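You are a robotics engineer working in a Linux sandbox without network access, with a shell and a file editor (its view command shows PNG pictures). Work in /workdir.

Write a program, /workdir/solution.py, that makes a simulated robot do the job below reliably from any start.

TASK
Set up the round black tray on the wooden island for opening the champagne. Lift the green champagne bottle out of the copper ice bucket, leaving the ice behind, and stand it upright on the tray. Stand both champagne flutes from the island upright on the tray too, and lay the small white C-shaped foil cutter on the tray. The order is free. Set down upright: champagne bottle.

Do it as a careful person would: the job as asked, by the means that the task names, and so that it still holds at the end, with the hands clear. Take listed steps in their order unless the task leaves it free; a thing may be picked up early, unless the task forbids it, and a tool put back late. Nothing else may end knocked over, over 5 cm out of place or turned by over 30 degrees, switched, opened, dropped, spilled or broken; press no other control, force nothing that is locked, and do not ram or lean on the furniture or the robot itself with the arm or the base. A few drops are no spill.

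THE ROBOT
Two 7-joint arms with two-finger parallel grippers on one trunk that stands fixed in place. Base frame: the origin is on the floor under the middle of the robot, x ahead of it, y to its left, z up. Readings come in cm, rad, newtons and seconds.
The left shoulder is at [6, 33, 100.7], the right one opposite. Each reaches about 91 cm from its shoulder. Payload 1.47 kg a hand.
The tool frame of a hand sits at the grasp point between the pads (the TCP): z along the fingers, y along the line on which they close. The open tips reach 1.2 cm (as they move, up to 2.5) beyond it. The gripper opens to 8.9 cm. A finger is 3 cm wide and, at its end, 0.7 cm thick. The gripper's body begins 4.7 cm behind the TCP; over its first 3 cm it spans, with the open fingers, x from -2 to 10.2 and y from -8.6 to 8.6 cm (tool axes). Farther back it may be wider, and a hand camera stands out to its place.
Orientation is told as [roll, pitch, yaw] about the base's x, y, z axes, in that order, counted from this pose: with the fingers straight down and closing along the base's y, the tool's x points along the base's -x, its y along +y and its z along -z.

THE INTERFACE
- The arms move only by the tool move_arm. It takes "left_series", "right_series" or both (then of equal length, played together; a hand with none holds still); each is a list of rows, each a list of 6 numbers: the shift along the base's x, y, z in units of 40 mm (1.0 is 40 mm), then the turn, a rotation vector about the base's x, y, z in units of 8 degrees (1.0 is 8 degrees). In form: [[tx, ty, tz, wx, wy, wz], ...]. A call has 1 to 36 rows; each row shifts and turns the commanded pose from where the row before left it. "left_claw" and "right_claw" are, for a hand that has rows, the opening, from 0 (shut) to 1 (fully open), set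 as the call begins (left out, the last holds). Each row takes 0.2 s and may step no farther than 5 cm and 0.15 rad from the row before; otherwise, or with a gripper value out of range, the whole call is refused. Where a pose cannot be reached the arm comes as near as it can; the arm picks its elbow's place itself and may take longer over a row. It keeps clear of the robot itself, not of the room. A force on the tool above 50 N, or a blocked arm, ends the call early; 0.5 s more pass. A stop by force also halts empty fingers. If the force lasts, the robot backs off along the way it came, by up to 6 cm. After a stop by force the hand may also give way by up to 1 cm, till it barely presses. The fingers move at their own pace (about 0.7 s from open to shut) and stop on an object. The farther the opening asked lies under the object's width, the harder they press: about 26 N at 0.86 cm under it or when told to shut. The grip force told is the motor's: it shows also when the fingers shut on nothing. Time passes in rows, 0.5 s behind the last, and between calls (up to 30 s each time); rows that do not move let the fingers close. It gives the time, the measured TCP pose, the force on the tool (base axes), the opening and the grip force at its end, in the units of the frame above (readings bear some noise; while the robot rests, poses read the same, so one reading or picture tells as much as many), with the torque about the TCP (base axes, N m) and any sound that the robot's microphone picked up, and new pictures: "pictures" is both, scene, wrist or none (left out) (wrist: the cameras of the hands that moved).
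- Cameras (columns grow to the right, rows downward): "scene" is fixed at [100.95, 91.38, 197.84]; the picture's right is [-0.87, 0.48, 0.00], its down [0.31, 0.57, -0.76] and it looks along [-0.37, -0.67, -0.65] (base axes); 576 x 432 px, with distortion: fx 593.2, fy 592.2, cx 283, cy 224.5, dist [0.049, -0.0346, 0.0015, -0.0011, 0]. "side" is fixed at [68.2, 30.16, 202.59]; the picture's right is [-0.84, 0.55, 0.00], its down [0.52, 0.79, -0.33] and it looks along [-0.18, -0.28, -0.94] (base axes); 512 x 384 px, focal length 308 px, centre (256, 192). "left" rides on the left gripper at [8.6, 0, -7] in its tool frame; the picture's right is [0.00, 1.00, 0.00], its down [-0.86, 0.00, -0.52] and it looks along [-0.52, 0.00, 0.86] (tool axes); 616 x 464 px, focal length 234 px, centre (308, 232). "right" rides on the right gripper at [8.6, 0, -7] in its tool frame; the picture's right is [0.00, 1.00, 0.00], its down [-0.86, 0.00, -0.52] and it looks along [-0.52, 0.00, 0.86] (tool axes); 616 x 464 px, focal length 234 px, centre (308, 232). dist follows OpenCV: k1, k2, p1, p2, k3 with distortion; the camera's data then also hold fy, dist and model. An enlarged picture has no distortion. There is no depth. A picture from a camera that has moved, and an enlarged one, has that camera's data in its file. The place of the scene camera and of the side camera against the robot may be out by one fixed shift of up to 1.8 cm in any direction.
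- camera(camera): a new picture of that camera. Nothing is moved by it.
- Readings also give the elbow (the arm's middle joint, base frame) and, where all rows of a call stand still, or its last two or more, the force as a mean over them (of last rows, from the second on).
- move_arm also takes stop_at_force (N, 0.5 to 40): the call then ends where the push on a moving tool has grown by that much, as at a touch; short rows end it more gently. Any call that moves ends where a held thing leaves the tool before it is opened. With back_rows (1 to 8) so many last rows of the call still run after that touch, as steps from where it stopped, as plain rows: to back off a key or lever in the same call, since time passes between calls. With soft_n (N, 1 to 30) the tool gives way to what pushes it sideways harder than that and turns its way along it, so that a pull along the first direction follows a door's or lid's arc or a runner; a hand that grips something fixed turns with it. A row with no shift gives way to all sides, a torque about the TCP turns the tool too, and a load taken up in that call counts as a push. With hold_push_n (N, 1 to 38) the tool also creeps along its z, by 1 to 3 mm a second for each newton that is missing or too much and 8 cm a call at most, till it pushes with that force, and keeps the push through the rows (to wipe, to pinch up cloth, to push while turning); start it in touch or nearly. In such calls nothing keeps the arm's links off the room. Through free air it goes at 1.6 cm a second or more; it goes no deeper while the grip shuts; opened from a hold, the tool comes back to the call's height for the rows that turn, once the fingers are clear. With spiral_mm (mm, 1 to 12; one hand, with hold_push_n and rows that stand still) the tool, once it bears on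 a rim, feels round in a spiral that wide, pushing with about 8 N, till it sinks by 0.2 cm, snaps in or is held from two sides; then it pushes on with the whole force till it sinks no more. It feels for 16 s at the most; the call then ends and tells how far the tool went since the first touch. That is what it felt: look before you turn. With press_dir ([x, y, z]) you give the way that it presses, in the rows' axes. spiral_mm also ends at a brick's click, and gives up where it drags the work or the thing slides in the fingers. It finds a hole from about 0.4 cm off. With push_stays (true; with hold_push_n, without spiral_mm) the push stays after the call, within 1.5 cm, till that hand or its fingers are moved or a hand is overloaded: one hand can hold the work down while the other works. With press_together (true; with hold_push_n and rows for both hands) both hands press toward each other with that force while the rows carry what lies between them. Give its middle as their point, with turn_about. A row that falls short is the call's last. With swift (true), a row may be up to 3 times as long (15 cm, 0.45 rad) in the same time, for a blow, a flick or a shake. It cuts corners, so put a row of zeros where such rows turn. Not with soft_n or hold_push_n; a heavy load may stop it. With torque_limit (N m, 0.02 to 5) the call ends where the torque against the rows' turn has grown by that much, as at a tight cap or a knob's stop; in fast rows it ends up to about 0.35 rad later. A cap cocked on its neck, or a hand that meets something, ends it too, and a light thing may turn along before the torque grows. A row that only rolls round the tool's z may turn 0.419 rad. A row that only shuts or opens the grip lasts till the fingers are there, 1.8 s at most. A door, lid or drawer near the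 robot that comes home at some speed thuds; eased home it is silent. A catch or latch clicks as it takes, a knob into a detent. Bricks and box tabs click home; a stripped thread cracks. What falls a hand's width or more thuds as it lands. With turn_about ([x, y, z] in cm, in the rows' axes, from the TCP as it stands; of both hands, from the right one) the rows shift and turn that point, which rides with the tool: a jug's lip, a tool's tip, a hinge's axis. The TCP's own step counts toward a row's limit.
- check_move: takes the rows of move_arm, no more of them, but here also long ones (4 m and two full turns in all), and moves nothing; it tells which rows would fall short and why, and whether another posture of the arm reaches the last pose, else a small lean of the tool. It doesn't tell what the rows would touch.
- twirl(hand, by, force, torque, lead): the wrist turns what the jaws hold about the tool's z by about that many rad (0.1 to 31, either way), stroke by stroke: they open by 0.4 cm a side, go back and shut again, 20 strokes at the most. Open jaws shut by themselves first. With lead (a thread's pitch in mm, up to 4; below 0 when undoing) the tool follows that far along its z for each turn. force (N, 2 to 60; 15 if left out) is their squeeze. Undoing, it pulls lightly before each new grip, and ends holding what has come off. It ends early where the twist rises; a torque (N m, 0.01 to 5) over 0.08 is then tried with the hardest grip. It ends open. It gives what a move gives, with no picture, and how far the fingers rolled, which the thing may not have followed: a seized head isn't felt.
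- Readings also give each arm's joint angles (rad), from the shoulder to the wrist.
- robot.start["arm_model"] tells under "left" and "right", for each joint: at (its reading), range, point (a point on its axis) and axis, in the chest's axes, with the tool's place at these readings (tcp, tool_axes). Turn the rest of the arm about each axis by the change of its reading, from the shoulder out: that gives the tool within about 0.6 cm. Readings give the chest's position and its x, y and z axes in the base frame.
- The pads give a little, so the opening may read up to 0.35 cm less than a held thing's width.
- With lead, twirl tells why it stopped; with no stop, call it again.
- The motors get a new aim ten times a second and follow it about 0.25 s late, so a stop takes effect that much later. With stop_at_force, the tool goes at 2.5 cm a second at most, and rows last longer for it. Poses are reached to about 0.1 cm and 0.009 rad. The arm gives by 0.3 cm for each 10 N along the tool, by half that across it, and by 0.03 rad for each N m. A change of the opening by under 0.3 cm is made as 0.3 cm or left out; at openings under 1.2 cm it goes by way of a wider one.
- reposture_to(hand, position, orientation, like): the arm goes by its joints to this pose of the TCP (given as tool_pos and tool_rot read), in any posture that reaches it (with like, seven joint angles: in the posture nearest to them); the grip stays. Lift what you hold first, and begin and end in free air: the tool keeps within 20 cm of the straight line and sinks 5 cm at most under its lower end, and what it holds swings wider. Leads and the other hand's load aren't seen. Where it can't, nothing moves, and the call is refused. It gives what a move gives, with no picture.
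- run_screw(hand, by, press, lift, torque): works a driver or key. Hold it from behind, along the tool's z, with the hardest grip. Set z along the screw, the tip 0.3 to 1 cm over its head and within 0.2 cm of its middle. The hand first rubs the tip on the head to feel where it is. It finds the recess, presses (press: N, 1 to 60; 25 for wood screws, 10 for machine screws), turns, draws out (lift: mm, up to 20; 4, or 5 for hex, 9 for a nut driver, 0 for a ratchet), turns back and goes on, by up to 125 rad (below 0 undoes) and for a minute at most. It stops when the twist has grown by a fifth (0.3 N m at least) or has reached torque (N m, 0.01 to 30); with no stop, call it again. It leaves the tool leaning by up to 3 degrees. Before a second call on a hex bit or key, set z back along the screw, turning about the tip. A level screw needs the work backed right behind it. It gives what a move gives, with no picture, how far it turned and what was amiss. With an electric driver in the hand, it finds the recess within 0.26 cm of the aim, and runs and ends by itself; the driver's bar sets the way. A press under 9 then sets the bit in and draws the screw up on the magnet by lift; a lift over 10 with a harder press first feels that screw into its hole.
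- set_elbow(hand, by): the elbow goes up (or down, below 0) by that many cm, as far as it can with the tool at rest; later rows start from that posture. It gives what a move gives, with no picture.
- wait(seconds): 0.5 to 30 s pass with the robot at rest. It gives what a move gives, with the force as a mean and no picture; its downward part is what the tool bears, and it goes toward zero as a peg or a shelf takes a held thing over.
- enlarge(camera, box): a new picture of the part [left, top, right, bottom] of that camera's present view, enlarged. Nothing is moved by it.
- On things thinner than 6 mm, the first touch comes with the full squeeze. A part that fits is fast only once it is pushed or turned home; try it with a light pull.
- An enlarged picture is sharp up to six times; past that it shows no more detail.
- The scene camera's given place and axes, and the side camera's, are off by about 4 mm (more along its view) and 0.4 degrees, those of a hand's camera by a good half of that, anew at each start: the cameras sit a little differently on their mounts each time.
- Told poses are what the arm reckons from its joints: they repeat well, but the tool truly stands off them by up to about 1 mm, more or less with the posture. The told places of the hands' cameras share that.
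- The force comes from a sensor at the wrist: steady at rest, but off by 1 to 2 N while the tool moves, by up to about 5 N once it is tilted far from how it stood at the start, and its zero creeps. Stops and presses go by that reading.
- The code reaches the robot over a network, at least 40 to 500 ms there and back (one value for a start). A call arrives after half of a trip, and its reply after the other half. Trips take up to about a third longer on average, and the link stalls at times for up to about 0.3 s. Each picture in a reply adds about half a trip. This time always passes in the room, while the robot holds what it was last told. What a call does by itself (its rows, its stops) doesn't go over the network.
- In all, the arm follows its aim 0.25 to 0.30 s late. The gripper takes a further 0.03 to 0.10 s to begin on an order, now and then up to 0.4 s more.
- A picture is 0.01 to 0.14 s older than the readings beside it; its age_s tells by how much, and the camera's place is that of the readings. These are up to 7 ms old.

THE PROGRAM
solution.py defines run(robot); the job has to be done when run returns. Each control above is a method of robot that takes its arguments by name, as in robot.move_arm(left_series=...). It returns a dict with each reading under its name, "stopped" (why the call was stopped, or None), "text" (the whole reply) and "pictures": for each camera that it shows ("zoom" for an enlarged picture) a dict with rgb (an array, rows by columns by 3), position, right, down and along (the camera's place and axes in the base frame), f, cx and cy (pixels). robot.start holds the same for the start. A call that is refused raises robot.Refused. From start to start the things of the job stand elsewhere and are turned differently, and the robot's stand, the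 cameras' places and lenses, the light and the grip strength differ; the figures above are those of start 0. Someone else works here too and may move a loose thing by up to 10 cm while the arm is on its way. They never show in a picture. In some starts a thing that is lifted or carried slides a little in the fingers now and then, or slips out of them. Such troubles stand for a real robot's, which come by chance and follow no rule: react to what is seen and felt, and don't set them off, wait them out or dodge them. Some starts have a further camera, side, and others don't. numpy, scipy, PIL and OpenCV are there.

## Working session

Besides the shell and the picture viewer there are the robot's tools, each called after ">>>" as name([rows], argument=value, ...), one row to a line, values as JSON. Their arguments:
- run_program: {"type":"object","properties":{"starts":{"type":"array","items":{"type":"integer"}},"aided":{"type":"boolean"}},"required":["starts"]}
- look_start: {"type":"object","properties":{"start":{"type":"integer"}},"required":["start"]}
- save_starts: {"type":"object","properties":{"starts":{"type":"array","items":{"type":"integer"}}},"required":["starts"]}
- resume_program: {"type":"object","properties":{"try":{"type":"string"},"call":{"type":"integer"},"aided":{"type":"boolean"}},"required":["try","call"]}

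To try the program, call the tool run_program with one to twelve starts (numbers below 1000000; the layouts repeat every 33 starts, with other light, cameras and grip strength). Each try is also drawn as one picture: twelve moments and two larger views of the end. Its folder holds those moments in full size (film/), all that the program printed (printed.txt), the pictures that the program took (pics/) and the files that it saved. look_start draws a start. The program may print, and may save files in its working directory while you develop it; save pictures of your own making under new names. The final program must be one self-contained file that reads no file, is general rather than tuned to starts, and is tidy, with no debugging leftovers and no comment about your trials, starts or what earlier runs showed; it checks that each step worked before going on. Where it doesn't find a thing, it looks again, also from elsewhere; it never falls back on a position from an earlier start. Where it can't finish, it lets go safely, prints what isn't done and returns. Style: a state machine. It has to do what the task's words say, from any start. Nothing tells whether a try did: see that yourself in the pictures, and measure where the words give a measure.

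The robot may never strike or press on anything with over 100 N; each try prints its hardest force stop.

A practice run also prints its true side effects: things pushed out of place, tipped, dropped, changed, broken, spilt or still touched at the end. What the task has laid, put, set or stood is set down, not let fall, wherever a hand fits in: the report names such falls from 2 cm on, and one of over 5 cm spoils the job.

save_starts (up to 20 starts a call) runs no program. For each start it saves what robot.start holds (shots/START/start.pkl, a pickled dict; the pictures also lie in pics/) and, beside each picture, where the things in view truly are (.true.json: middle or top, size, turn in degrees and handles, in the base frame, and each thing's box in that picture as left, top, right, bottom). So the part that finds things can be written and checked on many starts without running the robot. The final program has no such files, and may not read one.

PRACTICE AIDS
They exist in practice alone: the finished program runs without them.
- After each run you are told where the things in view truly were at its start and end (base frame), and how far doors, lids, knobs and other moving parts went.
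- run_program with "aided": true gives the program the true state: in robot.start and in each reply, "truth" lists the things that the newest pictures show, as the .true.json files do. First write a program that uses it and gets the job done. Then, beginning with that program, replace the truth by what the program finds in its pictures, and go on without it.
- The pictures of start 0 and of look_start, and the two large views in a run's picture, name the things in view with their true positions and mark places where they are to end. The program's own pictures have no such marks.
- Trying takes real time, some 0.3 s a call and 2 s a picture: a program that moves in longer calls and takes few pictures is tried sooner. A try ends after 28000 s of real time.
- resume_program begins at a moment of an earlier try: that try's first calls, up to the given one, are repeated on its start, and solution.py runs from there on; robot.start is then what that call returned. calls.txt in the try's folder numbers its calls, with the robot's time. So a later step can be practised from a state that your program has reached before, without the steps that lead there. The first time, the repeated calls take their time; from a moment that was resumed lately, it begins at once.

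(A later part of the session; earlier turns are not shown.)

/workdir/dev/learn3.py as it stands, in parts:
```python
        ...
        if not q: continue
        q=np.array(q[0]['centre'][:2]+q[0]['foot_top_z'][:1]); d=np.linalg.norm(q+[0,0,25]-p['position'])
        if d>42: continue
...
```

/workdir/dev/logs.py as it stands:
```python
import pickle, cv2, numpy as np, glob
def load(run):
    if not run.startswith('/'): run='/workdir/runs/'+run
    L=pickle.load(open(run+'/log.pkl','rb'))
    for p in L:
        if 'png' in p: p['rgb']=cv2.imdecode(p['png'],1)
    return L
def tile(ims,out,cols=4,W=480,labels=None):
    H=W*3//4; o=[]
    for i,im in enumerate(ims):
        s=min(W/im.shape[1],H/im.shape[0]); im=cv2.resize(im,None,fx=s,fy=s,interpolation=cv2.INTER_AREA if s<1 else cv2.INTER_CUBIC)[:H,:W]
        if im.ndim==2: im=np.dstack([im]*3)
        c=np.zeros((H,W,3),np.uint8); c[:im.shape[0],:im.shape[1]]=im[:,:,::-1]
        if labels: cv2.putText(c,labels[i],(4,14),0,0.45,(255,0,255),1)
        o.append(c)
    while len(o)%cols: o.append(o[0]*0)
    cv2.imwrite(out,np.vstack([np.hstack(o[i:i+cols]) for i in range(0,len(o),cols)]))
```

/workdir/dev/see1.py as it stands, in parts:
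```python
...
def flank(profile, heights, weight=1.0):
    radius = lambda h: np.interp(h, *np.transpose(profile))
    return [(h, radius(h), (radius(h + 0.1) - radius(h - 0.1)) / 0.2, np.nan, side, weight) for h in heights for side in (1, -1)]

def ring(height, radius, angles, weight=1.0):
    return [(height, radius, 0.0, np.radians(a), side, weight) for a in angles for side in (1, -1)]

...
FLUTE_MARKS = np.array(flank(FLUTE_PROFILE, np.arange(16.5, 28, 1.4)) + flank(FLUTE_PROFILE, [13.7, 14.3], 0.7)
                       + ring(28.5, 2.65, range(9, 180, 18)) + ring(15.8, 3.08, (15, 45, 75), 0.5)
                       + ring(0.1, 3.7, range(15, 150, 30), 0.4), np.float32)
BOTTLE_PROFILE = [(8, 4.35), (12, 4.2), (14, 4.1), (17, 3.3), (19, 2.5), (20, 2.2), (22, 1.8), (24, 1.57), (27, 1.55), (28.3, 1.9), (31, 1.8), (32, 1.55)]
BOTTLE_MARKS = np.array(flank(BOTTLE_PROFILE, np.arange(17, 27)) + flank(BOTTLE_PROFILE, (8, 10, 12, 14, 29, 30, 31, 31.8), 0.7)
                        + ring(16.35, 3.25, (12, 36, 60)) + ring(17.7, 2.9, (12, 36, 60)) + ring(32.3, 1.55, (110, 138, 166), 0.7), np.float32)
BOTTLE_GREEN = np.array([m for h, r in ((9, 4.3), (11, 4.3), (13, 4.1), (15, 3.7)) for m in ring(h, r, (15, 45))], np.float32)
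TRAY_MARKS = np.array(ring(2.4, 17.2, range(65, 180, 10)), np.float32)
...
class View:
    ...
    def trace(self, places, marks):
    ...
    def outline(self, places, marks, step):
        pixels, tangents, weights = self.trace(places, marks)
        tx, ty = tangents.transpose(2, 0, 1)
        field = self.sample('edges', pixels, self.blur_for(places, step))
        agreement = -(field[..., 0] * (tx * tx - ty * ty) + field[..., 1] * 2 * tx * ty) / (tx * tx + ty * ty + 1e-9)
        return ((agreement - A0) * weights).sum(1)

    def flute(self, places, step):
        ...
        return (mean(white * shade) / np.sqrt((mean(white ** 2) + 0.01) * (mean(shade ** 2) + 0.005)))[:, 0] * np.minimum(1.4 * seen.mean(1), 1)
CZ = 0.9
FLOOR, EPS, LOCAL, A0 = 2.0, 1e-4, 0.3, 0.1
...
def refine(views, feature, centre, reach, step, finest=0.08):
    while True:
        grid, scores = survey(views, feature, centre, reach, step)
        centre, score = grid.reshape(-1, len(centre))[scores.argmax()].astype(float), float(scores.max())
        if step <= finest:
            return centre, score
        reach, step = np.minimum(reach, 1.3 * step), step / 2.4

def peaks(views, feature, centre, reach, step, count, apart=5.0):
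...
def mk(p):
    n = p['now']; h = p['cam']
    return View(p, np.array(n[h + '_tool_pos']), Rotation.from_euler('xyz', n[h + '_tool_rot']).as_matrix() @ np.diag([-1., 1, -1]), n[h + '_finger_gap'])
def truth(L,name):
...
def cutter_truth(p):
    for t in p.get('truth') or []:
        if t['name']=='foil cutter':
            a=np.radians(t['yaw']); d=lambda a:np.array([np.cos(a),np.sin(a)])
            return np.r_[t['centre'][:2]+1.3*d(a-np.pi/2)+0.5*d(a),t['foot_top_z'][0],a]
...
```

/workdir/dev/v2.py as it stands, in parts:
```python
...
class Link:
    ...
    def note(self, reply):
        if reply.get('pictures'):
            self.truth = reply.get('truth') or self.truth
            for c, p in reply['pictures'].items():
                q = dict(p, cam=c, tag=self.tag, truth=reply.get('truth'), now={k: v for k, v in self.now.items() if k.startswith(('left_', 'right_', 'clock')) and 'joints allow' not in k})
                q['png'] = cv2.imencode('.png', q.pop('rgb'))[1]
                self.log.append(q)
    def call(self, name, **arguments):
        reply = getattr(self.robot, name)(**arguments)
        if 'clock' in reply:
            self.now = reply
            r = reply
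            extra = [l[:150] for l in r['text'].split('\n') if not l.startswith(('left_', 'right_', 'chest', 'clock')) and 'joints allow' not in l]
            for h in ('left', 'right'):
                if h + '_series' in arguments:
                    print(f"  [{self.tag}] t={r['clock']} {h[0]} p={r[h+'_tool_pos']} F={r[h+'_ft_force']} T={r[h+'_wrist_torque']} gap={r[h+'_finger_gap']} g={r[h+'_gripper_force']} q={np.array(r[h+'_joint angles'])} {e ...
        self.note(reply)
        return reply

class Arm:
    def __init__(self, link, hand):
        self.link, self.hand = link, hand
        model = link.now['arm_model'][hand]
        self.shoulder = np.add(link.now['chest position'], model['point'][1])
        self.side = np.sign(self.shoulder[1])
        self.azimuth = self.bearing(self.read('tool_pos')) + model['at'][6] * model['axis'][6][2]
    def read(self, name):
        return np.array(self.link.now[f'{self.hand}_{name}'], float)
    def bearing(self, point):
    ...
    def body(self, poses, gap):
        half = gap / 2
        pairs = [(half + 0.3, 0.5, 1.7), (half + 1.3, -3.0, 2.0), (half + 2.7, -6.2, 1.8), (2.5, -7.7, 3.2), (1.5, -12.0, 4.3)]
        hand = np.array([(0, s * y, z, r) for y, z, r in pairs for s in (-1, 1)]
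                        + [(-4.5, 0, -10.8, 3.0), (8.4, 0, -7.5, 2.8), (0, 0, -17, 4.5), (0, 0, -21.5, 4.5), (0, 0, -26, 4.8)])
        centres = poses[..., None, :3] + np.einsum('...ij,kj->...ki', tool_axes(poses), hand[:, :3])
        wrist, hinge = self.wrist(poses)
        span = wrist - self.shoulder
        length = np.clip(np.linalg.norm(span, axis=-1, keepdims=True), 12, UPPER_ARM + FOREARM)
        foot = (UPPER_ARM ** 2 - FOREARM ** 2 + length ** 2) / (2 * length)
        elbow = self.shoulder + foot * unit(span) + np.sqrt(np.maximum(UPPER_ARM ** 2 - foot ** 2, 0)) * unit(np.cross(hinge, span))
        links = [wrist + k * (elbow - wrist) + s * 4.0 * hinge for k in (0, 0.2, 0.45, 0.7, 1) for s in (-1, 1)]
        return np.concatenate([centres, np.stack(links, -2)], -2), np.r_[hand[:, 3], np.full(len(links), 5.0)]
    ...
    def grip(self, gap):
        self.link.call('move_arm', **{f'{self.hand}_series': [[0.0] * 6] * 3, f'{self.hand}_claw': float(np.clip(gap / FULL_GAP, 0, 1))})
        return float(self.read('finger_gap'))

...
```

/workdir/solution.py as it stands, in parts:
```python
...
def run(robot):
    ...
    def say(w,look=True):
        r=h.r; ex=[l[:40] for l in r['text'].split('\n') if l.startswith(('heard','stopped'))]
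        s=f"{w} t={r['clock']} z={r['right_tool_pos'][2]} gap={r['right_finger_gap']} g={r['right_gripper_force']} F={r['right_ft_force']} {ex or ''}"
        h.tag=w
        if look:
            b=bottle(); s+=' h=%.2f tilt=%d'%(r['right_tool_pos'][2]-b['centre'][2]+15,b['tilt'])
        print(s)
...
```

```bash
cd /workdir; python3 - <<'E'
s=open('dev/see1.py').read()
a=s.index('BOTTLE_PROFILE ='); b=s.index('BOTTLE_GREEN')
s=s[:a]+'''BOTTLE_PROFILE = [(8, 4.4), (12, 4.25), (14, 4.05), (17, 3.33), (19, 2.55), (20, 2.25), (23, 1.69), (25, 1.5), (27, 1.5), (28.3, 1.9), (32, 1.62)]
BOTTLE_MARKS = np.array(flank(BOTTLE_PROFILE, np.arange(17.5, 27)) + flank(BOTTLE_PROFILE, (9, 11, 13, 15, 30.3, 31.4), 0.7)
                        + ring(17.15, 3.27, (12, 36, 60)) + ring(18.6, 2.68, (12, 36, 60)) + ring(28.2, 1.85, (15, 45))
                        + ring(32.2, 1.5, (110, 138, 166)), np.float32)
'''+s[b:]
s=s.replace('''        return ((agreement - A0) * weights).sum(1)
''','''        groups = np.float32(2 * np.isfinite(marks[:, 3:4]) + (marks[:, 4:5] > 0) == np.arange(4))
        shares = weights @ groups
        means = (agreement * weights) @ groups / (shares + 1e-6)
        return (shares * (means - KK * np.maximum(means - K0, 0) - A0)).sum(1)
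''').replace("CZ = 0.9","CZ = 0.9; KK=0.0; K0=0.25")
open('dev/see1.py','w').write(s)
E
cat > dev/ev6.py <<'E'
import sys,time; sys.path.insert(0,'/workdir/dev')
from logs import *
from see1 import *
import see1
from collections import defaultdict
np.set_printoptions(precision=2,suppress=True,linewidth=200)
exec(sys.argv[1],see1.__dict__)
rng=np.random.default_rng(0)
R=defaultdict(list)
for r in sorted(glob.glob('/workdir/runs/00[789]_*')):
    L=load(r)
    for i,p in enumerate(L):
        if p['cam'] not in('left','right') or not p.get('truth') or p['tag'].endswith(('grip','down','start')): continue
        v=mk(p); T=defaultdict(list)
        for t in p['truth']:
            if t.get('tilt')==0: T[t['name']].append(np.array(t['centre'][:2]+t['foot_top_z'][:1]))
        tcp=np.array(p['now'][p['cam']+'_tool_pos'])
        for name,feat,step,M in (('champagne flute','flute',0.5,FLUTE_MARKS),('champagne bottle','bottle',0.5,BOTTLE_MARKS)):
            for q in T[name]:
                d=np.linalg.norm(q[:2]-tcp[:2]); 
                cls='hand' if d<2 else 'near' if d<11 else 'mid' if d<35 else 'far'
                c=q+rng.normal(size=3)*[0.5,0.5,0.35]
                if v.trace(np.float32([q]),M)[2].sum()<0.6 and cls!='hand': continue
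                if feat=='bottle' and cls in('far',): continue
                f=peaks([v],feat,c,(12,12,0),step,4,3.0)
                good=[x for x in f if np.linalg.norm(x[0][:2]-q[:2])<2]
                false=[x for x in f if all(np.linalg.norm(x[0][:2]-o[:2])>3 for o in T[name])]
                loc,sl=refine([v],feat,c,(1.5,1.5,1.0),0.3)
                R[feat,cls].append((good[0][1] if good else -1,false[0][1] if false else 0,sl,*(loc-q)))
print(sys.argv[1])
for k in sorted(R):
    a=np.array(R[k]); ok=a[:,2]>0.15
    print(k,len(a),'miss',(a[:,0]<0).sum(),'beat',(a[:,1]>a[:,2]).sum(),'true',np.percentile(a[:,2],[0,2,10,50]),'false',np.percentile(a[:,1],[50,90,99,100]),'err',a[ok,3:].mean(0),a[ok,3:].std(0),np.abs(a[ok,3:]).max(0))
E
export OMP_NUM_THREADS=1 OPENBLAS_NUM_THREADS=1; (python3 dev/ev6.py "KK=0" > /tmp/o1 & python3 dev/ev6.py "KK=0.6" > /tmp/o2; wait); cat /tmp/o1 /tmp/o2
```

```text
KK=0
('bottle', 'hand') 27 miss 4 beat 4 true [0.04 0.04 0.08 0.24] false [0.11 0.15 0.16 0.16] err [-0.05  0.02  0.06] [0.49 0.16 0.28] [1.57 0.3  0.57]
('bottle', 'mid') 133 miss 1 beat 1 true [-0.05  0.21  0.31  0.54] false [0.13 0.18 0.22 0.27] err [ 0.25  0.06 -0.12] [0.38 0.39 0.66] [1.19 1.85 1.81]
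('bottle', 'near') 39 miss 0 beat 0 true [0.21 0.22 0.25 0.65] false [0.13 0.16 0.18 0.18] err [ 0.15 -0.    0.09] [0.43 0.23 0.45] [1.4  0.56 1.71]
('flute', 'far') 253 miss 38 beat 33 true [-0.06 -0.06  0.03  0.31] false [0.13 0.22 0.29 0.47] err [-0.01  0.12  0.21] [0.49 0.42 0.53] [1.86 1.44 1.93]
('flute', 'hand') 93 miss 0 beat 0 true [0.24 0.27 0.3  0.34] false [0.11 0.15 0.17 0.21] err [0.06 0.15 0.06] [0.19 0.18 0.27] [0.64 0.58 0.57]
('flute', 'mid') 157 miss 11 beat 12 true [-0.05 -0.04  0.29  0.46] false [0.14 0.21 0.25 0.3 ] err [-0.03  0.18  0.3 ] [0.31 0.27 0.39] [1.06 1.   1.33]
('flute', 'near') 83 miss 0 beat 0 true [0.33 0.35 0.39 0.52] false [0.15 0.23 0.27 0.29] err [0.06 0.14 0.26] [0.18 0.2  0.34] [0.58 0.63 1.34]
KK=0.6
('bottle', 'hand') 27 miss 3 beat 4 true [0.02 0.02 0.05 0.16] false [0.09 0.12 0.14 0.14] err [0.07 0.03 0.02] [0.48 0.16 0.3 ] [1.57 0.3  0.57]
('bottle', 'mid') 133 miss 1 beat 1 true [-0.05  0.13  0.2   0.35] false [0.1  0.14 0.17 0.23] err [ 0.32  0.02 -0.28] [0.44 0.41 0.68] [1.28 1.53 1.72]
('bottle', 'near') 39 miss 0 beat 0 true [0.15 0.17 0.19 0.4 ] false [0.1  0.13 0.14 0.14] err [ 0.23 -0.01  0.09] [0.37 0.25 0.57] [1.12 0.75 1.88]
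('flute', 'far') 253 miss 37 beat 33 true [-0.06 -0.06  0.03  0.2 ] false [0.09 0.15 0.2  0.26] err [0.02 0.13 0.19] [0.51 0.45 0.54] [1.92 1.71 1.93]
('flute', 'hand') 93 miss 0 beat 0 true [0.15 0.16 0.17 0.18] false [0.08 0.11 0.14 0.15] err [0.06 0.15 0.06] [0.19 0.18 0.26] [0.64 0.5  0.57]
('flute', 'mid') 157 miss 11 beat 12 true [-0.05 -0.04  0.19  0.27] false [0.11 0.15 0.17 0.21] err [-0.03  0.18  0.3 ] [0.3  0.26 0.38] [1.06 1.   1.29]
('flute', 'near') 83 miss 0 beat 0 true [0.21 0.22 0.24 0.29] false [0.11 0.15 0.17 0.18] err [0.06 0.14 0.25] [0.18 0.2  0.34] [0.58 0.63 1.34]
```

```bash
cd /workdir/runs; for d in 008_start23 009_*; do echo -n "$d: "; grep -E "elbow (off|now)" $d/debug.txt | sed -E 's/ +elbow off//; s/elbow now.*/NOW/' | python3 -c "
import sys,re
print(' '.join('NOW' if 'NOW' in l else str([round(float(x)) for x in re.findall(r'-?\d+\.?\d*',l)]).replace(' ','') for l in sys.stdin))"; done; grep -E "bottle (grip|lift)|INHAND bottle" 009_start27/debug.txt | cut -c1-230 | head -8; grep -h "stopped" 009_*/debug.txt | grep -o "'stopped[^']*'" | cut -c1-110 | sed -E 's/[0-9.]+/N/g' | sort | uniq -c | sort -rn | head; grep -h "heard" 009_*/debug.txt | grep -o "'heard[^']*'" | sed -E 's/[0-9.]+/N/g' | sort | uniq -c
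```

```text
008_start23: 
009_start1: [-2,12,-4] NOW [1,5,-1] [0,0,0] [0,0,0]
009_start10: [-2,5,-2] [1,4,0] [-1,-2,0] [0,0,0]
009_start13: [-2,9,-3] NOW [1,3,0] [1,6,-1] [0,-1,0]
009_start16: [-2,8,-3] NOW [5,-20,-4] NOW [1,3,0] [-2,-4,0] [1,2,0]
009_start2: [-2,10,-4] NOW [0,0,0] [0,0,0] [0,1,0]
009_start27: [-2,10,-4] NOW [3,-13,-2] NOW [1,5,0] [0,-1,0] [-1,-3,0]
009_start28: [-2,7,-3] [2,7,-1] [-2,-4,0] [0,0,0]
009_start3: [-1,2,-1] [0,-2,0] [-2,-3,1] [-1,-3,0] [6,12,-6] NOW [0,1,0] [2,3,-1]
009_start30: [0,-1,0] [2,-2,-2] [17,-3,-5] NOW [1,4,0] [-2,-5,-1] [-1,-3,0]
009_start31: [-2,10,-4] NOW [0,-2,0] [3,6,-2] [3,4,-1] [1,4,-1] [6,12,-10] NOW [0,-1,0]
009_start5: [-2,9,-3] NOW [1,5,0] [0,-1,0] [-2,-3,0] [9,9,-7] NOW
009_start7: [-2,10,-4] NOW [6,-21,-2] NOW [-1,-6,-1] [0,2,0] [-1,-1,0] [-1,-1,0]
  [bottle grip] t=23.2 r p=[46.69, -29.12, 128.41] F=[-0.2, 0.2, 0.0] T=[-0.06, -0.01, -0.03] gap=2.28 g=0.0 q=[ 0.6  -0.87 -0.2   2.35 -1.07  0.78  1.01] ['stops so far: 2']
  [bottle lift] t=26.7 r p=[56.77, -33.97, 139.45] F=[-0.3, 0.9, -0.2] T=[-0.08, -0.04, -0.13] gap=2.28 g=0.0 q=[ 0.8  -0.62 -0.59  1.97 -1.04  0.43  0.72] ['stops so far: 2']
  INHAND bottle lift [  0.33  -0.03 -17.15] tilt 0
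LOST bottle bottle lift [{'name': 'champagne bottle', 'centre': [57.1, -34.0, 112.0], 'size': [8.8, 8.8, 30.0], 'yaw': 90.0, 'tilt': 0, 'foot_top_z': [97.0, 127.0]}, {'name': 'round tray', 'centre': [69.0, 5.0, 89.2], 'size': [35.
  [bottle grip] t=39.1 r p=[56.86, -34.02, 122.35] F=[-0.8, 0.6, 0.4] T=[-0.08, 0.01, -0.03] gap=3.6 g=26.6 q=[-0.22 -0.46  0.04  2.5  -0.56 -0.32  0.51] ['stops so far: 3']
  [bottle lift] t=43.5 r p=[56.85, -33.99, 139.38] F=[0.4, 0.5, -12.7] T=[-0.09, 0.0, -0.09] gap=3.6 g=26.8 q=[ 0.32 -0.51 -0.28  2.03 -0.5   0.26  0.37] ['stops so far: 3']
  INHAND bottle lift [ 0.25  0.09 -0.08] tilt 1
  INHAND bottle carry [ 0.07  0.01 -0.64] tilt 0
      7 'stopped in row N (right hand): the arm was blocked; the commanded pose is now the measured one'
      5 'stopped in row N (right hand): the arm was blocked (forearm on something outside); the commanded pose is now 
      1 'heard: pop'
      2 'heard: pop, thud, thud'
      1 'heard: thud'grep: 008_start23/debug.txt: No such file or directory
```

```bash
cd /workdir; cat > dev/core.py <<'E'
"""Sets up the tray for opening the champagne.

The right hand moves the bottle, the left hand the flutes and the foil cutter.
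All things are found by matching their shapes in the hand cameras' pictures.

Units are cm, rad and N, in the base frame.
  place: (x, y, z, yaw) of a thing's foot
  pose:  (x, y, z, azimuth, pitch) of a hand; the fingers close along a level line
  grip:  (ahead, left, up, turn, pitch) of a hand against the thing that it takes
"""
from collections import namedtuple
from dataclasses import dataclass

import cv2
import numpy as np
from scipy.spatial.transform import Rotation

QUARTER = np.pi / 2


# ---------------------------------------------------------------- geometry

def unit(vectors):
    return vectors / np.maximum(np.linalg.norm(vectors, axis=-1, keepdims=True), 1e-9)


def direction(angle):
    return np.stack([np.cos(angle), np.sin(angle)], -1)


def wrapped(angle):
    return (angle + np.pi) % (2 * np.pi) - np.pi


def apart(a, b):
    """Level distance between places or poses."""
    return np.linalg.norm(a[..., :2] - b[..., :2], axis=-1)


def columns(*values):
    return np.stack(np.broadcast_arrays(*values), -1).astype(float)


def shifted(pose, ahead=0.0, up=0.0):
    x, y, z, azimuth, pitch = np.moveaxis(pose, -1, 0)
    return columns(x + ahead * np.cos(azimuth), y + ahead * np.sin(azimuth), z + up, azimuth, pitch)


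def tool_axes(pose):
    azimuth, pitch = pose[..., 3], pose[..., 4]
    z = columns(np.cos(azimuth) * np.cos(pitch), np.sin(azimuth) * np.cos(pitch), -np.sin(pitch))
    y = columns(np.sin(azimuth), -np.cos(azimuth), 0)
    return np.stack([np.cross(y, z), y, z], -1)


def hand_pose(place, grip):
    azimuth = place[..., 3] + grip[..., 3]
    at = place[..., :2] + grip[..., :1] * direction(azimuth) + grip[..., 1:2] * direction(azimuth + QUARTER)
    return columns(at[..., 0], at[..., 1], place[..., 2] + grip[..., 2], azimuth, grip[..., 4])


def held_place(pose, grip):
    at = pose[:2] - grip[0] * direction(pose[3]) - grip[1] * direction(pose[3] + QUARTER)
    return np.r_[at, pose[2] - grip[2], pose[3] - grip[3]]


def progress(path):
    """The way done at each pose of a path; 0.04 rad count as much as 1 cm."""
    moves = np.diff(path, axis=0)
    lengths = np.maximum(np.linalg.norm(moves[:, :3], axis=1), np.linalg.norm(moves[:, 3:], axis=1) / 0.04)
    return np.r_[0, np.cumsum(lengths + 1e-6)]


def resampled(path, shares):
    done = progress(path)
    return np.stack([np.interp(shares * done[-1], done, column) for column in path.T], -1)


def legs(path, length):
    count = int(np.ceil(progress(path)[-1] / length))
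    return resampled(path, np.linspace(0, 1, 4 * count + 1)[1:]).reshape(count, 4, -1)


def clearance(centres, radii, posts):
    """Least distance between spheres and upright cylinders (x, y, radius, top)."""
    posts = np.reshape(posts, (-1, 4))
    aside = apart(centres[..., None, :], posts) - posts[:, 2]
    above = centres[..., None, 2] - posts[:, 3]
    distance = np.hypot(np.maximum(aside, 0), np.maximum(above, 0)) + np.minimum(np.maximum(aside, above), 0)
    return (distance - radii[:, None]).min(axis=(-1, -2), initial=50.0)


# ---------------------------------------------------------------- shapes
# A round thing is described by marks (height, radius, slope, angle, side, weight).
# The angle counts from the side that faces the camera; a mark without one lies on the silhouette.

def flank(profile, heights, weight=1.0):
    def radius(height):
        return np.interp(height, *np.transpose(profile))
    return [(h, radius(h), (radius(h + 0.1) - radius(h - 0.1)) / 0.2, np.nan, side, weight)
            for h in heights for side in (1, -1)]


def ring(height, radius, degrees, weight=1.0):
    return [(height, radius, 0.0, np.radians(d), side, weight) for d in degrees for side in (1, -1)]


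def c_pattern(wall):
    """Points (x, y, whiteness) of a C that opens toward x, from half of its wall (x, y, half width)."""
    points = np.mgrid[-4.05:4.1:0.45, -4.05:4.1:0.45].reshape(2, -1).T
    points = points[np.hypot(*points.T) < 4.0]
    x, y, width = [np.interp(np.linspace(0, len(wall) - 1, 40), range(len(wall)), c) for c in np.transpose(wall)]
    inside = (width - np.hypot(points[:, :1] - x, np.abs(points[:, 1:]) - y)).max(1)
    return np.float32(np.c_[points, np.clip(inside / 0.4 + 0.5, 0, 1)])


FLUTE_PROFILE = [(13.0, 0.4), (15.0, 3.1), (28.5, 2.65)]
FLUTE_MARKS = np.float32(
    flank(FLUTE_PROFILE, np.arange(16.5, 28, 1.4)) + flank(FLUTE_PROFILE, (13.7, 14.3), 0.7)
    + ring(28.5, 2.65, range(9, 180, 18)) + ring(15.8, 3.08, (15, 45, 75), 0.5)
    + ring(0.1, 3.7, range(15, 150, 30), 0.4))
BOTTLE_PROFILE = [(8, 4.4), (12, 4.25), (14, 4.05), (17, 3.33), (19, 2.55), (20, 2.25),
                  (23, 1.69), (25, 1.5), (27, 1.5), (28.3, 1.9), (32, 1.62)]
BOTTLE_MARKS = np.float32(
    flank(BOTTLE_PROFILE, np.arange(17.5, 27)) + flank(BOTTLE_PROFILE, (9, 11, 13, 15, 30.3, 31.4), 0.7)
    + ring(17.15, 3.27, (12, 36, 60)) + ring(18.6, 2.68, (12, 36, 60))
    + ring(28.2, 1.85, (15, 45)) + ring(32.2, 1.5, (110, 138, 166)))
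BOTTLE_GLASS = np.float32([mark for h in (9, 11, 13, 15) for mark in ring(h, 4.1, (15, 45))])
TRAY_MARKS = np.float32(ring(2.4, 17.2, range(65, 180, 10)))
CUTTER_RINGS = np.float32(ring(0.8, 2.35, range(11, 180, 22)) + ring(0.8, 3.9, range(11, 180, 22))
                          + ring(0.8, 0.6, (45, 135)))
CUTTER_PATTERN = c_pattern([(-2.55, 0, 0.55), (-2.15, 1.0, 0.55), (-1.45, 1.8, 0.5), (-0.5, 2.3, 0.45),
                            (0.45, 2.45, 0.4), (1.5, 2.25, 0.3), (2.1, 2.2, 0.2)])


# ---------------------------------------------------------------- seeing

def blurred(image, sigma):
    return cv2.GaussianBlur(image, (0, 0), sigma)


class View:
    """One picture of a hand camera. Its scores tell how well a thing fits at each of many places:
    about 0.5 where it is, about 0 where it is not or cannot be seen. Scores of views add up."""

    def __init__(self, picture, tcp, axes, gap):
        self.position = np.float32(picture['position'])
        self.focal = picture['f']
        lens = np.array([[self.focal, 0, picture['cx']], [0, self.focal, picture['cy']], [0, 0, 1]])
        self.matrix = np.float32(lens @ [picture['right'], picture['down'], picture['along']])
        tone = blurred(np.log(np.float32(picture['rgb']) + 25), 0.7)
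        red, green, blue = tone.transpose(2, 0, 1)
        self.layers = {'edges': self.edge_field(tone), 'free': self.beside_gripper(red.shape, tcp, axes, gap),
                       'wood': 2 * red - blue, 'white': blue.copy(),
                       'green': np.clip(10 * (green - np.maximum(red, blue)), 0, 1)}

    @staticmethod
    def edge_field(tone):
        """Edge directions as double angles; faint glass edges count nearly as much as strong ones."""
        gx, gy = cv2.Sobel(tone, -1, 1, 0, scale=0.125), cv2.Sobel(tone, -1, 0, 1, scale=0.125)
        field = blurred(np.dstack([(gx * gx - gy * gy).sum(2), (2 * gx * gy).sum(2)]), 0.8)
        strength = blurred((gx * gx + gy * gy).sum(2), 0.8)
        return field / (strength + 0.3 * blurred(strength, 4.0) + 2 * np.median(strength) + 1e-4)[..., None]

    def beside_gripper(self, shape, tcp, axes, gap):
        half, tip = gap / 2, 2.6 - 1.3 * (gap / FULL_GAP) ** 2
        pad = [(x, half + y, tip - z) for x in (-1.6, 1.6) for y, z in ((0, 0), (0.8, 0), (0, 4.5), (1.7, 4.5))]
        link = [(x, half + y, tip - z) for x in (-1.9, 1.9) for y, z in ((0, 4), (1.7, 4.6), (3.5, 7.8), (-1.5, 7.8))]
        body = [(x, y, z) for x in (0.0, 3.6) for y in (0.0, 4.2) for z in (-4.7, -7.5)]
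        free = np.zeros(shape, np.float32)
        free[1:-1, 1:-1] = 1
        for part in (pad, link, body):
            for side in (1, -1):
                pixels, _ = self.project(tcp + (np.array(part) * [1, side, 1]) @ axes.T)
                cv2.fillConvexPoly(free, cv2.convexHull(np.int32(pixels)), 0)
        return cv2.erode(free, np.ones((5, 5)))

    def project(self, points):
        rays = (np.float32(points) - self.position) @ self.matrix.T
        depth = np.maximum(rays[..., 2], 0.01)
        return np.clip(rays[..., :2] / depth[..., None], -9999, 9999), depth

    def sample(self, layer, pixels, blur=0):
        key = (layer, blur) if blur else layer
        if key not in self.layers:
            self.layers[key] = blurred(self.layers[layer], blur)
        return cv2.remap(self.layers[key], np.ascontiguousarray(pixels), None, cv2.INTER_LINEAR)

    def trace(self, places, marks):
        """Where the marks appear, the way that their edges run there, and the weights of those in sight."""
        height, radius, slope, angle, side, weight = marks.T
        offset = self.position - places[:, :3]
        distance = np.maximum(np.hypot(offset[:, :1], offset[:, 1:2]), 1e-3)
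        ex, ey = offset[:, :1] / distance, offset[:, 1:2] / distance
        grazing = (radius + slope * (offset[:, 2:] - height)) / distance
        on_ring = np.isfinite(angle)
        cos = np.where(on_ring, np.cos(np.nan_to_num(angle)), np.clip(grazing, -1, 1))
        sin = side * np.sqrt(1 - cos * cos)
        rx, ry = cos * ex - sin * ey, cos * ey + sin * ex
        pixels, depth = self.project(places[:, None, :3] + np.dstack([radius * rx, radius * ry, height + 0 * rx]))
        runs = np.dstack([np.where(on_ring, -ry, slope * rx), np.where(on_ring, rx, slope * ry), ~on_ring + 0 * rx])
        runs = runs @ self.matrix.T
        seen = np.where(depth < 12, (depth > 3) & (np.abs(pixels).max(-1) < 9999), self.sample('free', pixels))
        seen = seen * (on_ring | (np.abs(grazing) < 1))
        return pixels, runs[..., :2] - pixels * runs[..., 2:], seen * (weight / weight.sum())

    def shows(self, place, marks):
        return self.trace(np.float32([place]), marks)[2].sum() > 0.5

    def outline(self, places, marks, step):
        pixels, runs, weights = self.trace(places, marks)
        distance = np.linalg.norm(places[:, :3].mean(0) + [0, 0, 20] - self.position)
        field = self.sample('edges', pixels, float(np.clip(round(0.8 * step * self.focal / distance) / 2, 0.5, 5)))
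        u, v = runs.transpose(2, 0, 1)
        agreement = -(field[..., 0] * (u * u - v * v) + field[..., 1] * 2 * u * v) / (u * u + v * v + 1e-9)
        return ((agreement - 0.1) * weights).sum(1)

    def flute(self, places, step):
        return self.outline(places, FLUTE_MARKS, step)

    def green_glass(self, places, step):
        pixels, _, weights = self.trace(places, BOTTLE_GLASS)
        return (self.sample('green', pixels, 2) * weights).sum(1)

    def bottle(self, places, step):
        return self.outline(places, BOTTLE_MARKS, step) + 0.15 * self.green_glass(places, step)

    def tray(self, places, step):
        band = np.float32([0, max(0.7 * step, 0.35), 0, 0, 0, 0])
        inner, _, inner_weights = self.trace(places, TRAY_MARKS - band)
        outer, _, outer_weights = self.trace(places, TRAY_MARKS + band)
        contrast = np.tanh((self.sample('wood', outer) - self.sample('wood', inner)) / 1.2)
        return (contrast * np.minimum(inner_weights, outer_weights)).sum(1)

    def white_ring(self, places, step):
        pixels, _, weights = self.trace(places, CUTTER_RINGS)
        white, radius = self.sample('white', pixels), CUTTER_RINGS[:, 1]
        ground = np.maximum(white[:, radius > 3].mean(1), white[:, radius < 1].mean(1))
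        wall = white[:, (radius > 1) & (radius < 3)]
        return np.tanh(2 * (wall - ground[:, None])).mean(1) * weights.sum(1) ** 4

    def cutter(self, places, step):
        x, y, pattern = CUTTER_PATTERN.T
        cos, sin = np.cos(places[:, 3:]), np.sin(places[:, 3:])
        pixels, _ = self.project(places[:, None, :3] + np.dstack([cos * x - sin * y, sin * x + cos * y, 0.9 + 0 * x * sin]))
        seen = self.sample('free', pixels) + 1e-6

        def mean(values):
            return (seen * values).sum(1, keepdims=True) / seen.sum(1, keepdims=True)
        white = self.sample('white', pixels, 0.8)
        white, pattern = white - mean(white), pattern - mean(pattern)
        likeness = mean(white * pattern) / np.sqrt((mean(white ** 2) + 0.01) * (mean(pattern ** 2) + 0.005))
        return (likeness[:, 0] - 0.3) * np.minimum(1.4 * seen.mean(1), 1)


Find = namedtuple('Find', 'place score')
FAINT, CLEAR, CERTAIN = 0.18, 0.3, 0.5


def scan(views, score, centre, reach, step):
    """Scores a grid of places about the centre."""
    steps = step * np.array([1, 1, 1, 0.4])
    counts = np.round(reach / steps)
    ticks = [middle + size * np.arange(-count, count + 1) for middle, size, count in zip(centre, steps, counts)]
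    places = np.float32(np.stack(np.meshgrid(*ticks), -1).reshape(-1, 4))
    chunks = np.array_split(places, len(places) // 4000 + 1)
    return places, sum(np.concatenate([score(view, chunk, step) for chunk in chunks]) for view in views)


def refine(views, score, centre, reach, step):
    """The best place within reach of the centre."""
    while True:
        places, scores = scan(views, score, centre, np.array(reach), step)
        centre = places[scores.argmax()].astype(float)
        if step < 0.08:
            return Find(centre, float(scores.max()))
        reach, step = np.minimum(reach, 1.3 * step * np.array([1, 1, 1, 0.4])), step / 2.4


def seek(views, kind, centre, reach, tries):
    """Separate places within reach where a thing of this kind may be, the best first."""
    places, scores = scan(views, kind.cue, centre, np.r_[reach, 0], kind.step)
    leeway = np.minimum(kind.leeway, (99, 99, reach[2], 99))
    finds = []
    for _ in range(tries):
        seed = places[scores.argmax()]
        scores[apart(places, seed) < kind.foot] = -99
        finds.append(refine(views, kind.score, seed, leeway, min(kind.leeway[0] / 2, 0.6)))
    finds.sort(key=lambda find: -find.score)
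    return [find for i, find in enumerate(finds) if all(apart(find.place, f.place) > kind.foot for f in finds[:i])]


# ---------------------------------------------------------------- things

@dataclass(frozen=True, eq=False)
class Kind:
    name: str
    foot: float             # radius of what it stands on
    marks: np.ndarray       # what has to be in sight to judge it
    cue: object             # score that finds it roughly, on a grid of this step
    step: float
    score: object           # score that finds it exactly, this near to the cue
    leeway: tuple
    posts: tuple = ()       # upright cylinders (radius, height) that enclose it
    opening: float = 0.0    # gap to go round it with
    squeeze: float = 0.0    # gap asked for to hold it
    gaps: tuple = ()        # range of the gap while it is held
    touch: float = 0.0      # force that tells that it stands
    spots: tuple = ()       # wished spots on the tray, (away, left) as the left shoulder sees them


FULL_GAP = 8.9
TRAY = Kind('tray', 17.5, TRAY_MARKS, View.tray, 2.0, View.tray, (2, 2, 2, 0))
BOTTLE = Kind('bottle', 4.4, BOTTLE_MARKS, View.green_glass, 2.0, View.bottle, (4, 4, 6, 0),
              posts=((4.5, 15.0), (3.2, 19.0), (2.3, 32.4)), opening=FULL_GAP, squeeze=0.0, gaps=(3.0, 3.9),
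              touch=8.0, spots=((2.5, -9.5),))
FLUTE = Kind('flute', 3.7, FLUTE_MARKS, View.flute, 0.55, View.flute, (0.6, 0.6, 0.6, 0),
             posts=((3.2, 28.6), (3.7, 1.0)), opening=FULL_GAP, squeeze=4.4, gaps=(5.0, 6.3),
             touch=3.0, spots=((8.5, 4.0), (-2.5, 9.7)))
CUTTER = Kind('foil cutter', 3.2, CUTTER_RINGS, View.white_ring, 0.6, View.cutter, (1.2, 1.2, 0, np.pi),
              opening=3.2, squeeze=0.0, gaps=(0.7, 1.8), touch=3.0, spots=((-9.7, -2.7),))

TRAY_FLOOR, TRAY_INSIDE, TRAY_SPOTS = 0.4, 16.4, 10.3
BUCKET_RADIUS, BUCKET_HEIGHT = 12.5, 22.5
NECK_HEIGHT, UNDER_HOOD, BOWL_HEIGHT, FINGERTIP = 25.4, 26.6, 25.0, 2.5
CARRY_HEIGHT = 4.0
MOVED, MOST_MOVED, MOST_SLIDE = 1.5, 12.0, 1.3
MOST_TRIES, MOST_TROUBLES, MOST_STEPS = 6, 8, 400


class Thing:
    def __init__(self, kind):
        self.kind, self.place, self.seen, self.tries = kind, None, False, 0


def stand_off(kind, pose, share=1.0):
    """The pose from which the open hand goes straight in to a grip, or a share of the way out to it."""
    if kind is FLUTE:
        level = np.clip((0.6 - pose[..., 4]) / 0.4, 0, 1)
        back, up = 4.0 + 4.0 * level, 7.5 - 3.0 * level
    else:
        back, up = (8.0, 4.0) if kind is BOTTLE else (0.0, 12.0)
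    return shifted(pose, -back * share, up * share)


# ---------------------------------------------------------------- arms

UPPER_ARM, FOREARM, WRIST_BACK, WRIST_ASIDE = 29.8, 35.1, 24.7, 7.6

# Poses high above all things, for the left and the right hand: (bearing, distance from the shoulder, z, pitch).
NEAR_LOOKOUT = ((-0.1, 27, 131, QUARTER), (0.1, 27, 131, QUARTER))
WIDE_LOOKOUT = ((0.08, 39, 136, 0.8), (-0.5, 30, 138, 0.7))
TRAY_LOOKOUT = ((-0.2, 31, 138, 0.6), (0.1, 32, 138, 0.6))
SPARE_LOOKOUTS = (((-0.5, 38, 136, 1.0), (-0.15, 40, 139, 0.8)), ((0.3, 30, 136, 1.0), (-0.75, 26, 138, 0.8)))


class Stuck(Exception):
    """A move did not end where it should."""


class Link:
    """The robot and its newest readings."""

    def __init__(self, robot):
        self.robot, self.now = robot, robot.start

    def play(self, series, **options):
        """Plays rows for one or both hands; tells why they were stopped, if so."""
        count = max(map(len, series.values()))
        padded = {hand: np.vstack([rows, np.zeros((count - len(rows), 6))]) for hand, rows in series.items()}
        for first in range(0, count, 36):
            part = {f'{hand}_series': rows[first:first + 36].tolist() for hand, rows in padded.items()}
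            self.now = self.robot.move_arm(**part, **options)
            if self.now['stopped']:
                break
        return self.now['stopped']


class Arm:
    def __init__(self, link, hand):
        self.link, self.hand = link, hand
        model = link.now['arm_model'][hand]
        self.shoulder = np.add(link.now['chest position'], model['point'][1])
        self.roll_sign = -np.sign(np.dot(model['axis'][6], self.axes()[:, 2]))

    def read(self, name):
        return np.array(self.link.now[f'{self.hand}_{name}'], float)

    def gap(self):
        return float(self.read('finger_gap'))

    def support(self):
        """Upward force on the tool."""
        return self.read('ft_force')[2]

    def axes(self):
        return Rotation.from_euler('xyz', self.read('tool_rot')).as_matrix() @ np.diag([-1, 1, -1])

    def bearing(self, point):
        return np.arctan2(point[..., 1] - self.shoulder[1], point[..., 0] - self.shoulder[0])

    def pose(self):
        position, (x, y, z) = self.read('tool_pos'), self.axes().T
        rolled = self.bearing(position) + self.roll_sign * self.read('joint angles')[6]
        return np.r_[position, rolled + wrapped(np.arctan2(y[0], -y[1]) - rolled), np.arctan2(-z[2], x[2])]

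    def lookout(self, lookouts):
        bearing, distance, z, pitch = lookouts[self.hand == 'right']
        return np.r_[self.shoulder[:2] + distance * direction(bearing), z, bearing, pitch]

    def view(self):
        picture = self.link.robot.camera(camera=self.hand)['pictures'][self.hand]
        return View(picture, self.read('tool_pos'), self.axes(), self.gap())

    def wrist(self, poses):
        """The wrist's centre and the axis about which the arm folds."""
        along, bearing = tool_axes(poses)[..., 2], self.bearing(poses)
        hinge = columns(np.sin(bearing), -np.cos(bearing), 0)
        return poses[..., :3] - WRIST_BACK * along - WRIST_ASIDE * unit(np.cross(hinge, along)), hinge

    def strain(self, poses):
        """Cost of poses for which the arm is stretched out or folded up."""
        span = np.linalg.norm(self.wrist(poses)[0] - self.shoulder, axis=-1)
        return (0.05 * np.maximum(span - 60, 0) ** 2 + 50 * np.maximum(span - 64.6, 0)
                + 0.03 * np.maximum(27 - span, 0) ** 2 + 10 * np.maximum(17 - span, 0))

    def body(self, poses, gap):
        """Spheres that enclose the hand and the forearm."""
        pairs = [(gap / 2 + 0.3, 0.5, 1.7), (gap / 2 + 1.3, -3.0, 2.0), (gap / 2 + 2.7, -6.2, 1.8),
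                 (2.5, -7.7, 3.2), (1.5, -12.0, 4.3)]
        hand = np.array([(0, side * y, z, radius) for y, z, radius in pairs for side in (-1, 1)]
                        + [(-4.5, 0, -10.8, 3.0), (8.4, 0, -7.5, 2.8)]
                        + [(0, 0, -17.0, 4.5), (0, 0, -21.5, 4.5), (0, 0, -26.0, 4.8)])
        centres = poses[..., None, :3] + np.einsum('...ij,kj->...ki', tool_axes(poses), hand[:, :3])
        wrist, hinge = self.wrist(poses)
        span = wrist - self.shoulder
        length = np.clip(np.linalg.norm(span, axis=-1, keepdims=True), 12, UPPER_ARM + FOREARM)
        along = (UPPER_ARM ** 2 - FOREARM ** 2 + length ** 2) / (2 * length)
        across = np.sqrt(np.maximum(UPPER_ARM ** 2 - along ** 2, 0))
        elbow = self.shoulder + along * unit(span) + across * unit(np.cross(hinge, span))
        forearm = [wrist + k * (elbow - wrist) + aside * hinge for k in (0, 0.2, 0.45, 0.7, 1) for aside in (-4, 4)]
        return np.concatenate([centres, np.stack(forearm, -2)], -2), np.r_[hand[:, 3], np.full(len(forearm), 5.0)]

    def rows(self, waypoints, step):
        """Rows through the waypoints, about a step long, with a soft start and end."""
        path = np.vstack([self.pose(), *waypoints])
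        count = int(np.ceil(progress(path)[-1] / step)) + 2
        pace = np.minimum(np.minimum(np.arange(1, count + 1), np.arange(count, 0, -1)), 3)
        poses = resampled(path, np.r_[0, np.cumsum(pace)] / pace.sum())
        axes = tool_axes(poses)
        axes[0] = self.axes()
        turns = Rotation.from_matrix(axes[1:] @ axes[:-1].transpose(0, 2, 1)).as_rotvec()
        return np.c_[np.diff(poses[:, :3], axis=0) / 4, np.degrees(turns) / 8]

    def confirm(self, goal):
        if progress(np.array([self.pose(), goal]))[-1] > 2.0:
            raise Stuck(self.link.now['stopped'] or f'the {self.hand} hand fell short')

    def move(self, *waypoints, step=2.0):
        self.link.play({self.hand: self.rows(waypoints, step)})
        self.confirm(waypoints[-1])

    def feel(self, up, force, step=0.3):
        """Moves up or down until something is touched; tells whether it was."""
        rows = self.rows([shifted(self.pose(), up=up)], step)
        return bool(self.link.play({self.hand: rows}, stop_at_force=force))

    def set_gap(self, gap):
        self.link.play({self.hand: np.zeros((3, 6))}, **{f'{self.hand}_claw': float(np.clip(gap / FULL_GAP, 0, 1))})
        return self.gap()


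# ---------------------------------------------------------------- the job

class Job:
    """The state machine. Each state does one step, checks it and returns the next state."""

    def __init__(self, robot):
        self.link = Link(robot)
        self.arms = self.left, self.right = Arm(self.link, 'left'), Arm(self.link, 'right')
        self.tray = Thing(TRAY)
        self.things = [Thing(BOTTLE), Thing(FLUTE), Thing(FLUTE), Thing(CUTTER)]
        self.bucket = None
        self.arm, self.thing, self.grip = self.right, None, None
        self.holding, self.trail = False, []
        self.first_height = self.unloaded = self.carry_z = 0.0
        self.inspected, self.troubles = False, 0

    # What is known about the things

    def known(self, but=None):
        return [thing for thing in self.things if thing.place is not None and thing is not but]

    def table(self):
        return self.tray.place[2]

    def on_tray(self, thing):
        return thing.place is not None and apart(thing.place, self.tray.place) < TRAY_INSIDE - thing.kind.foot

    def ground(self, place):
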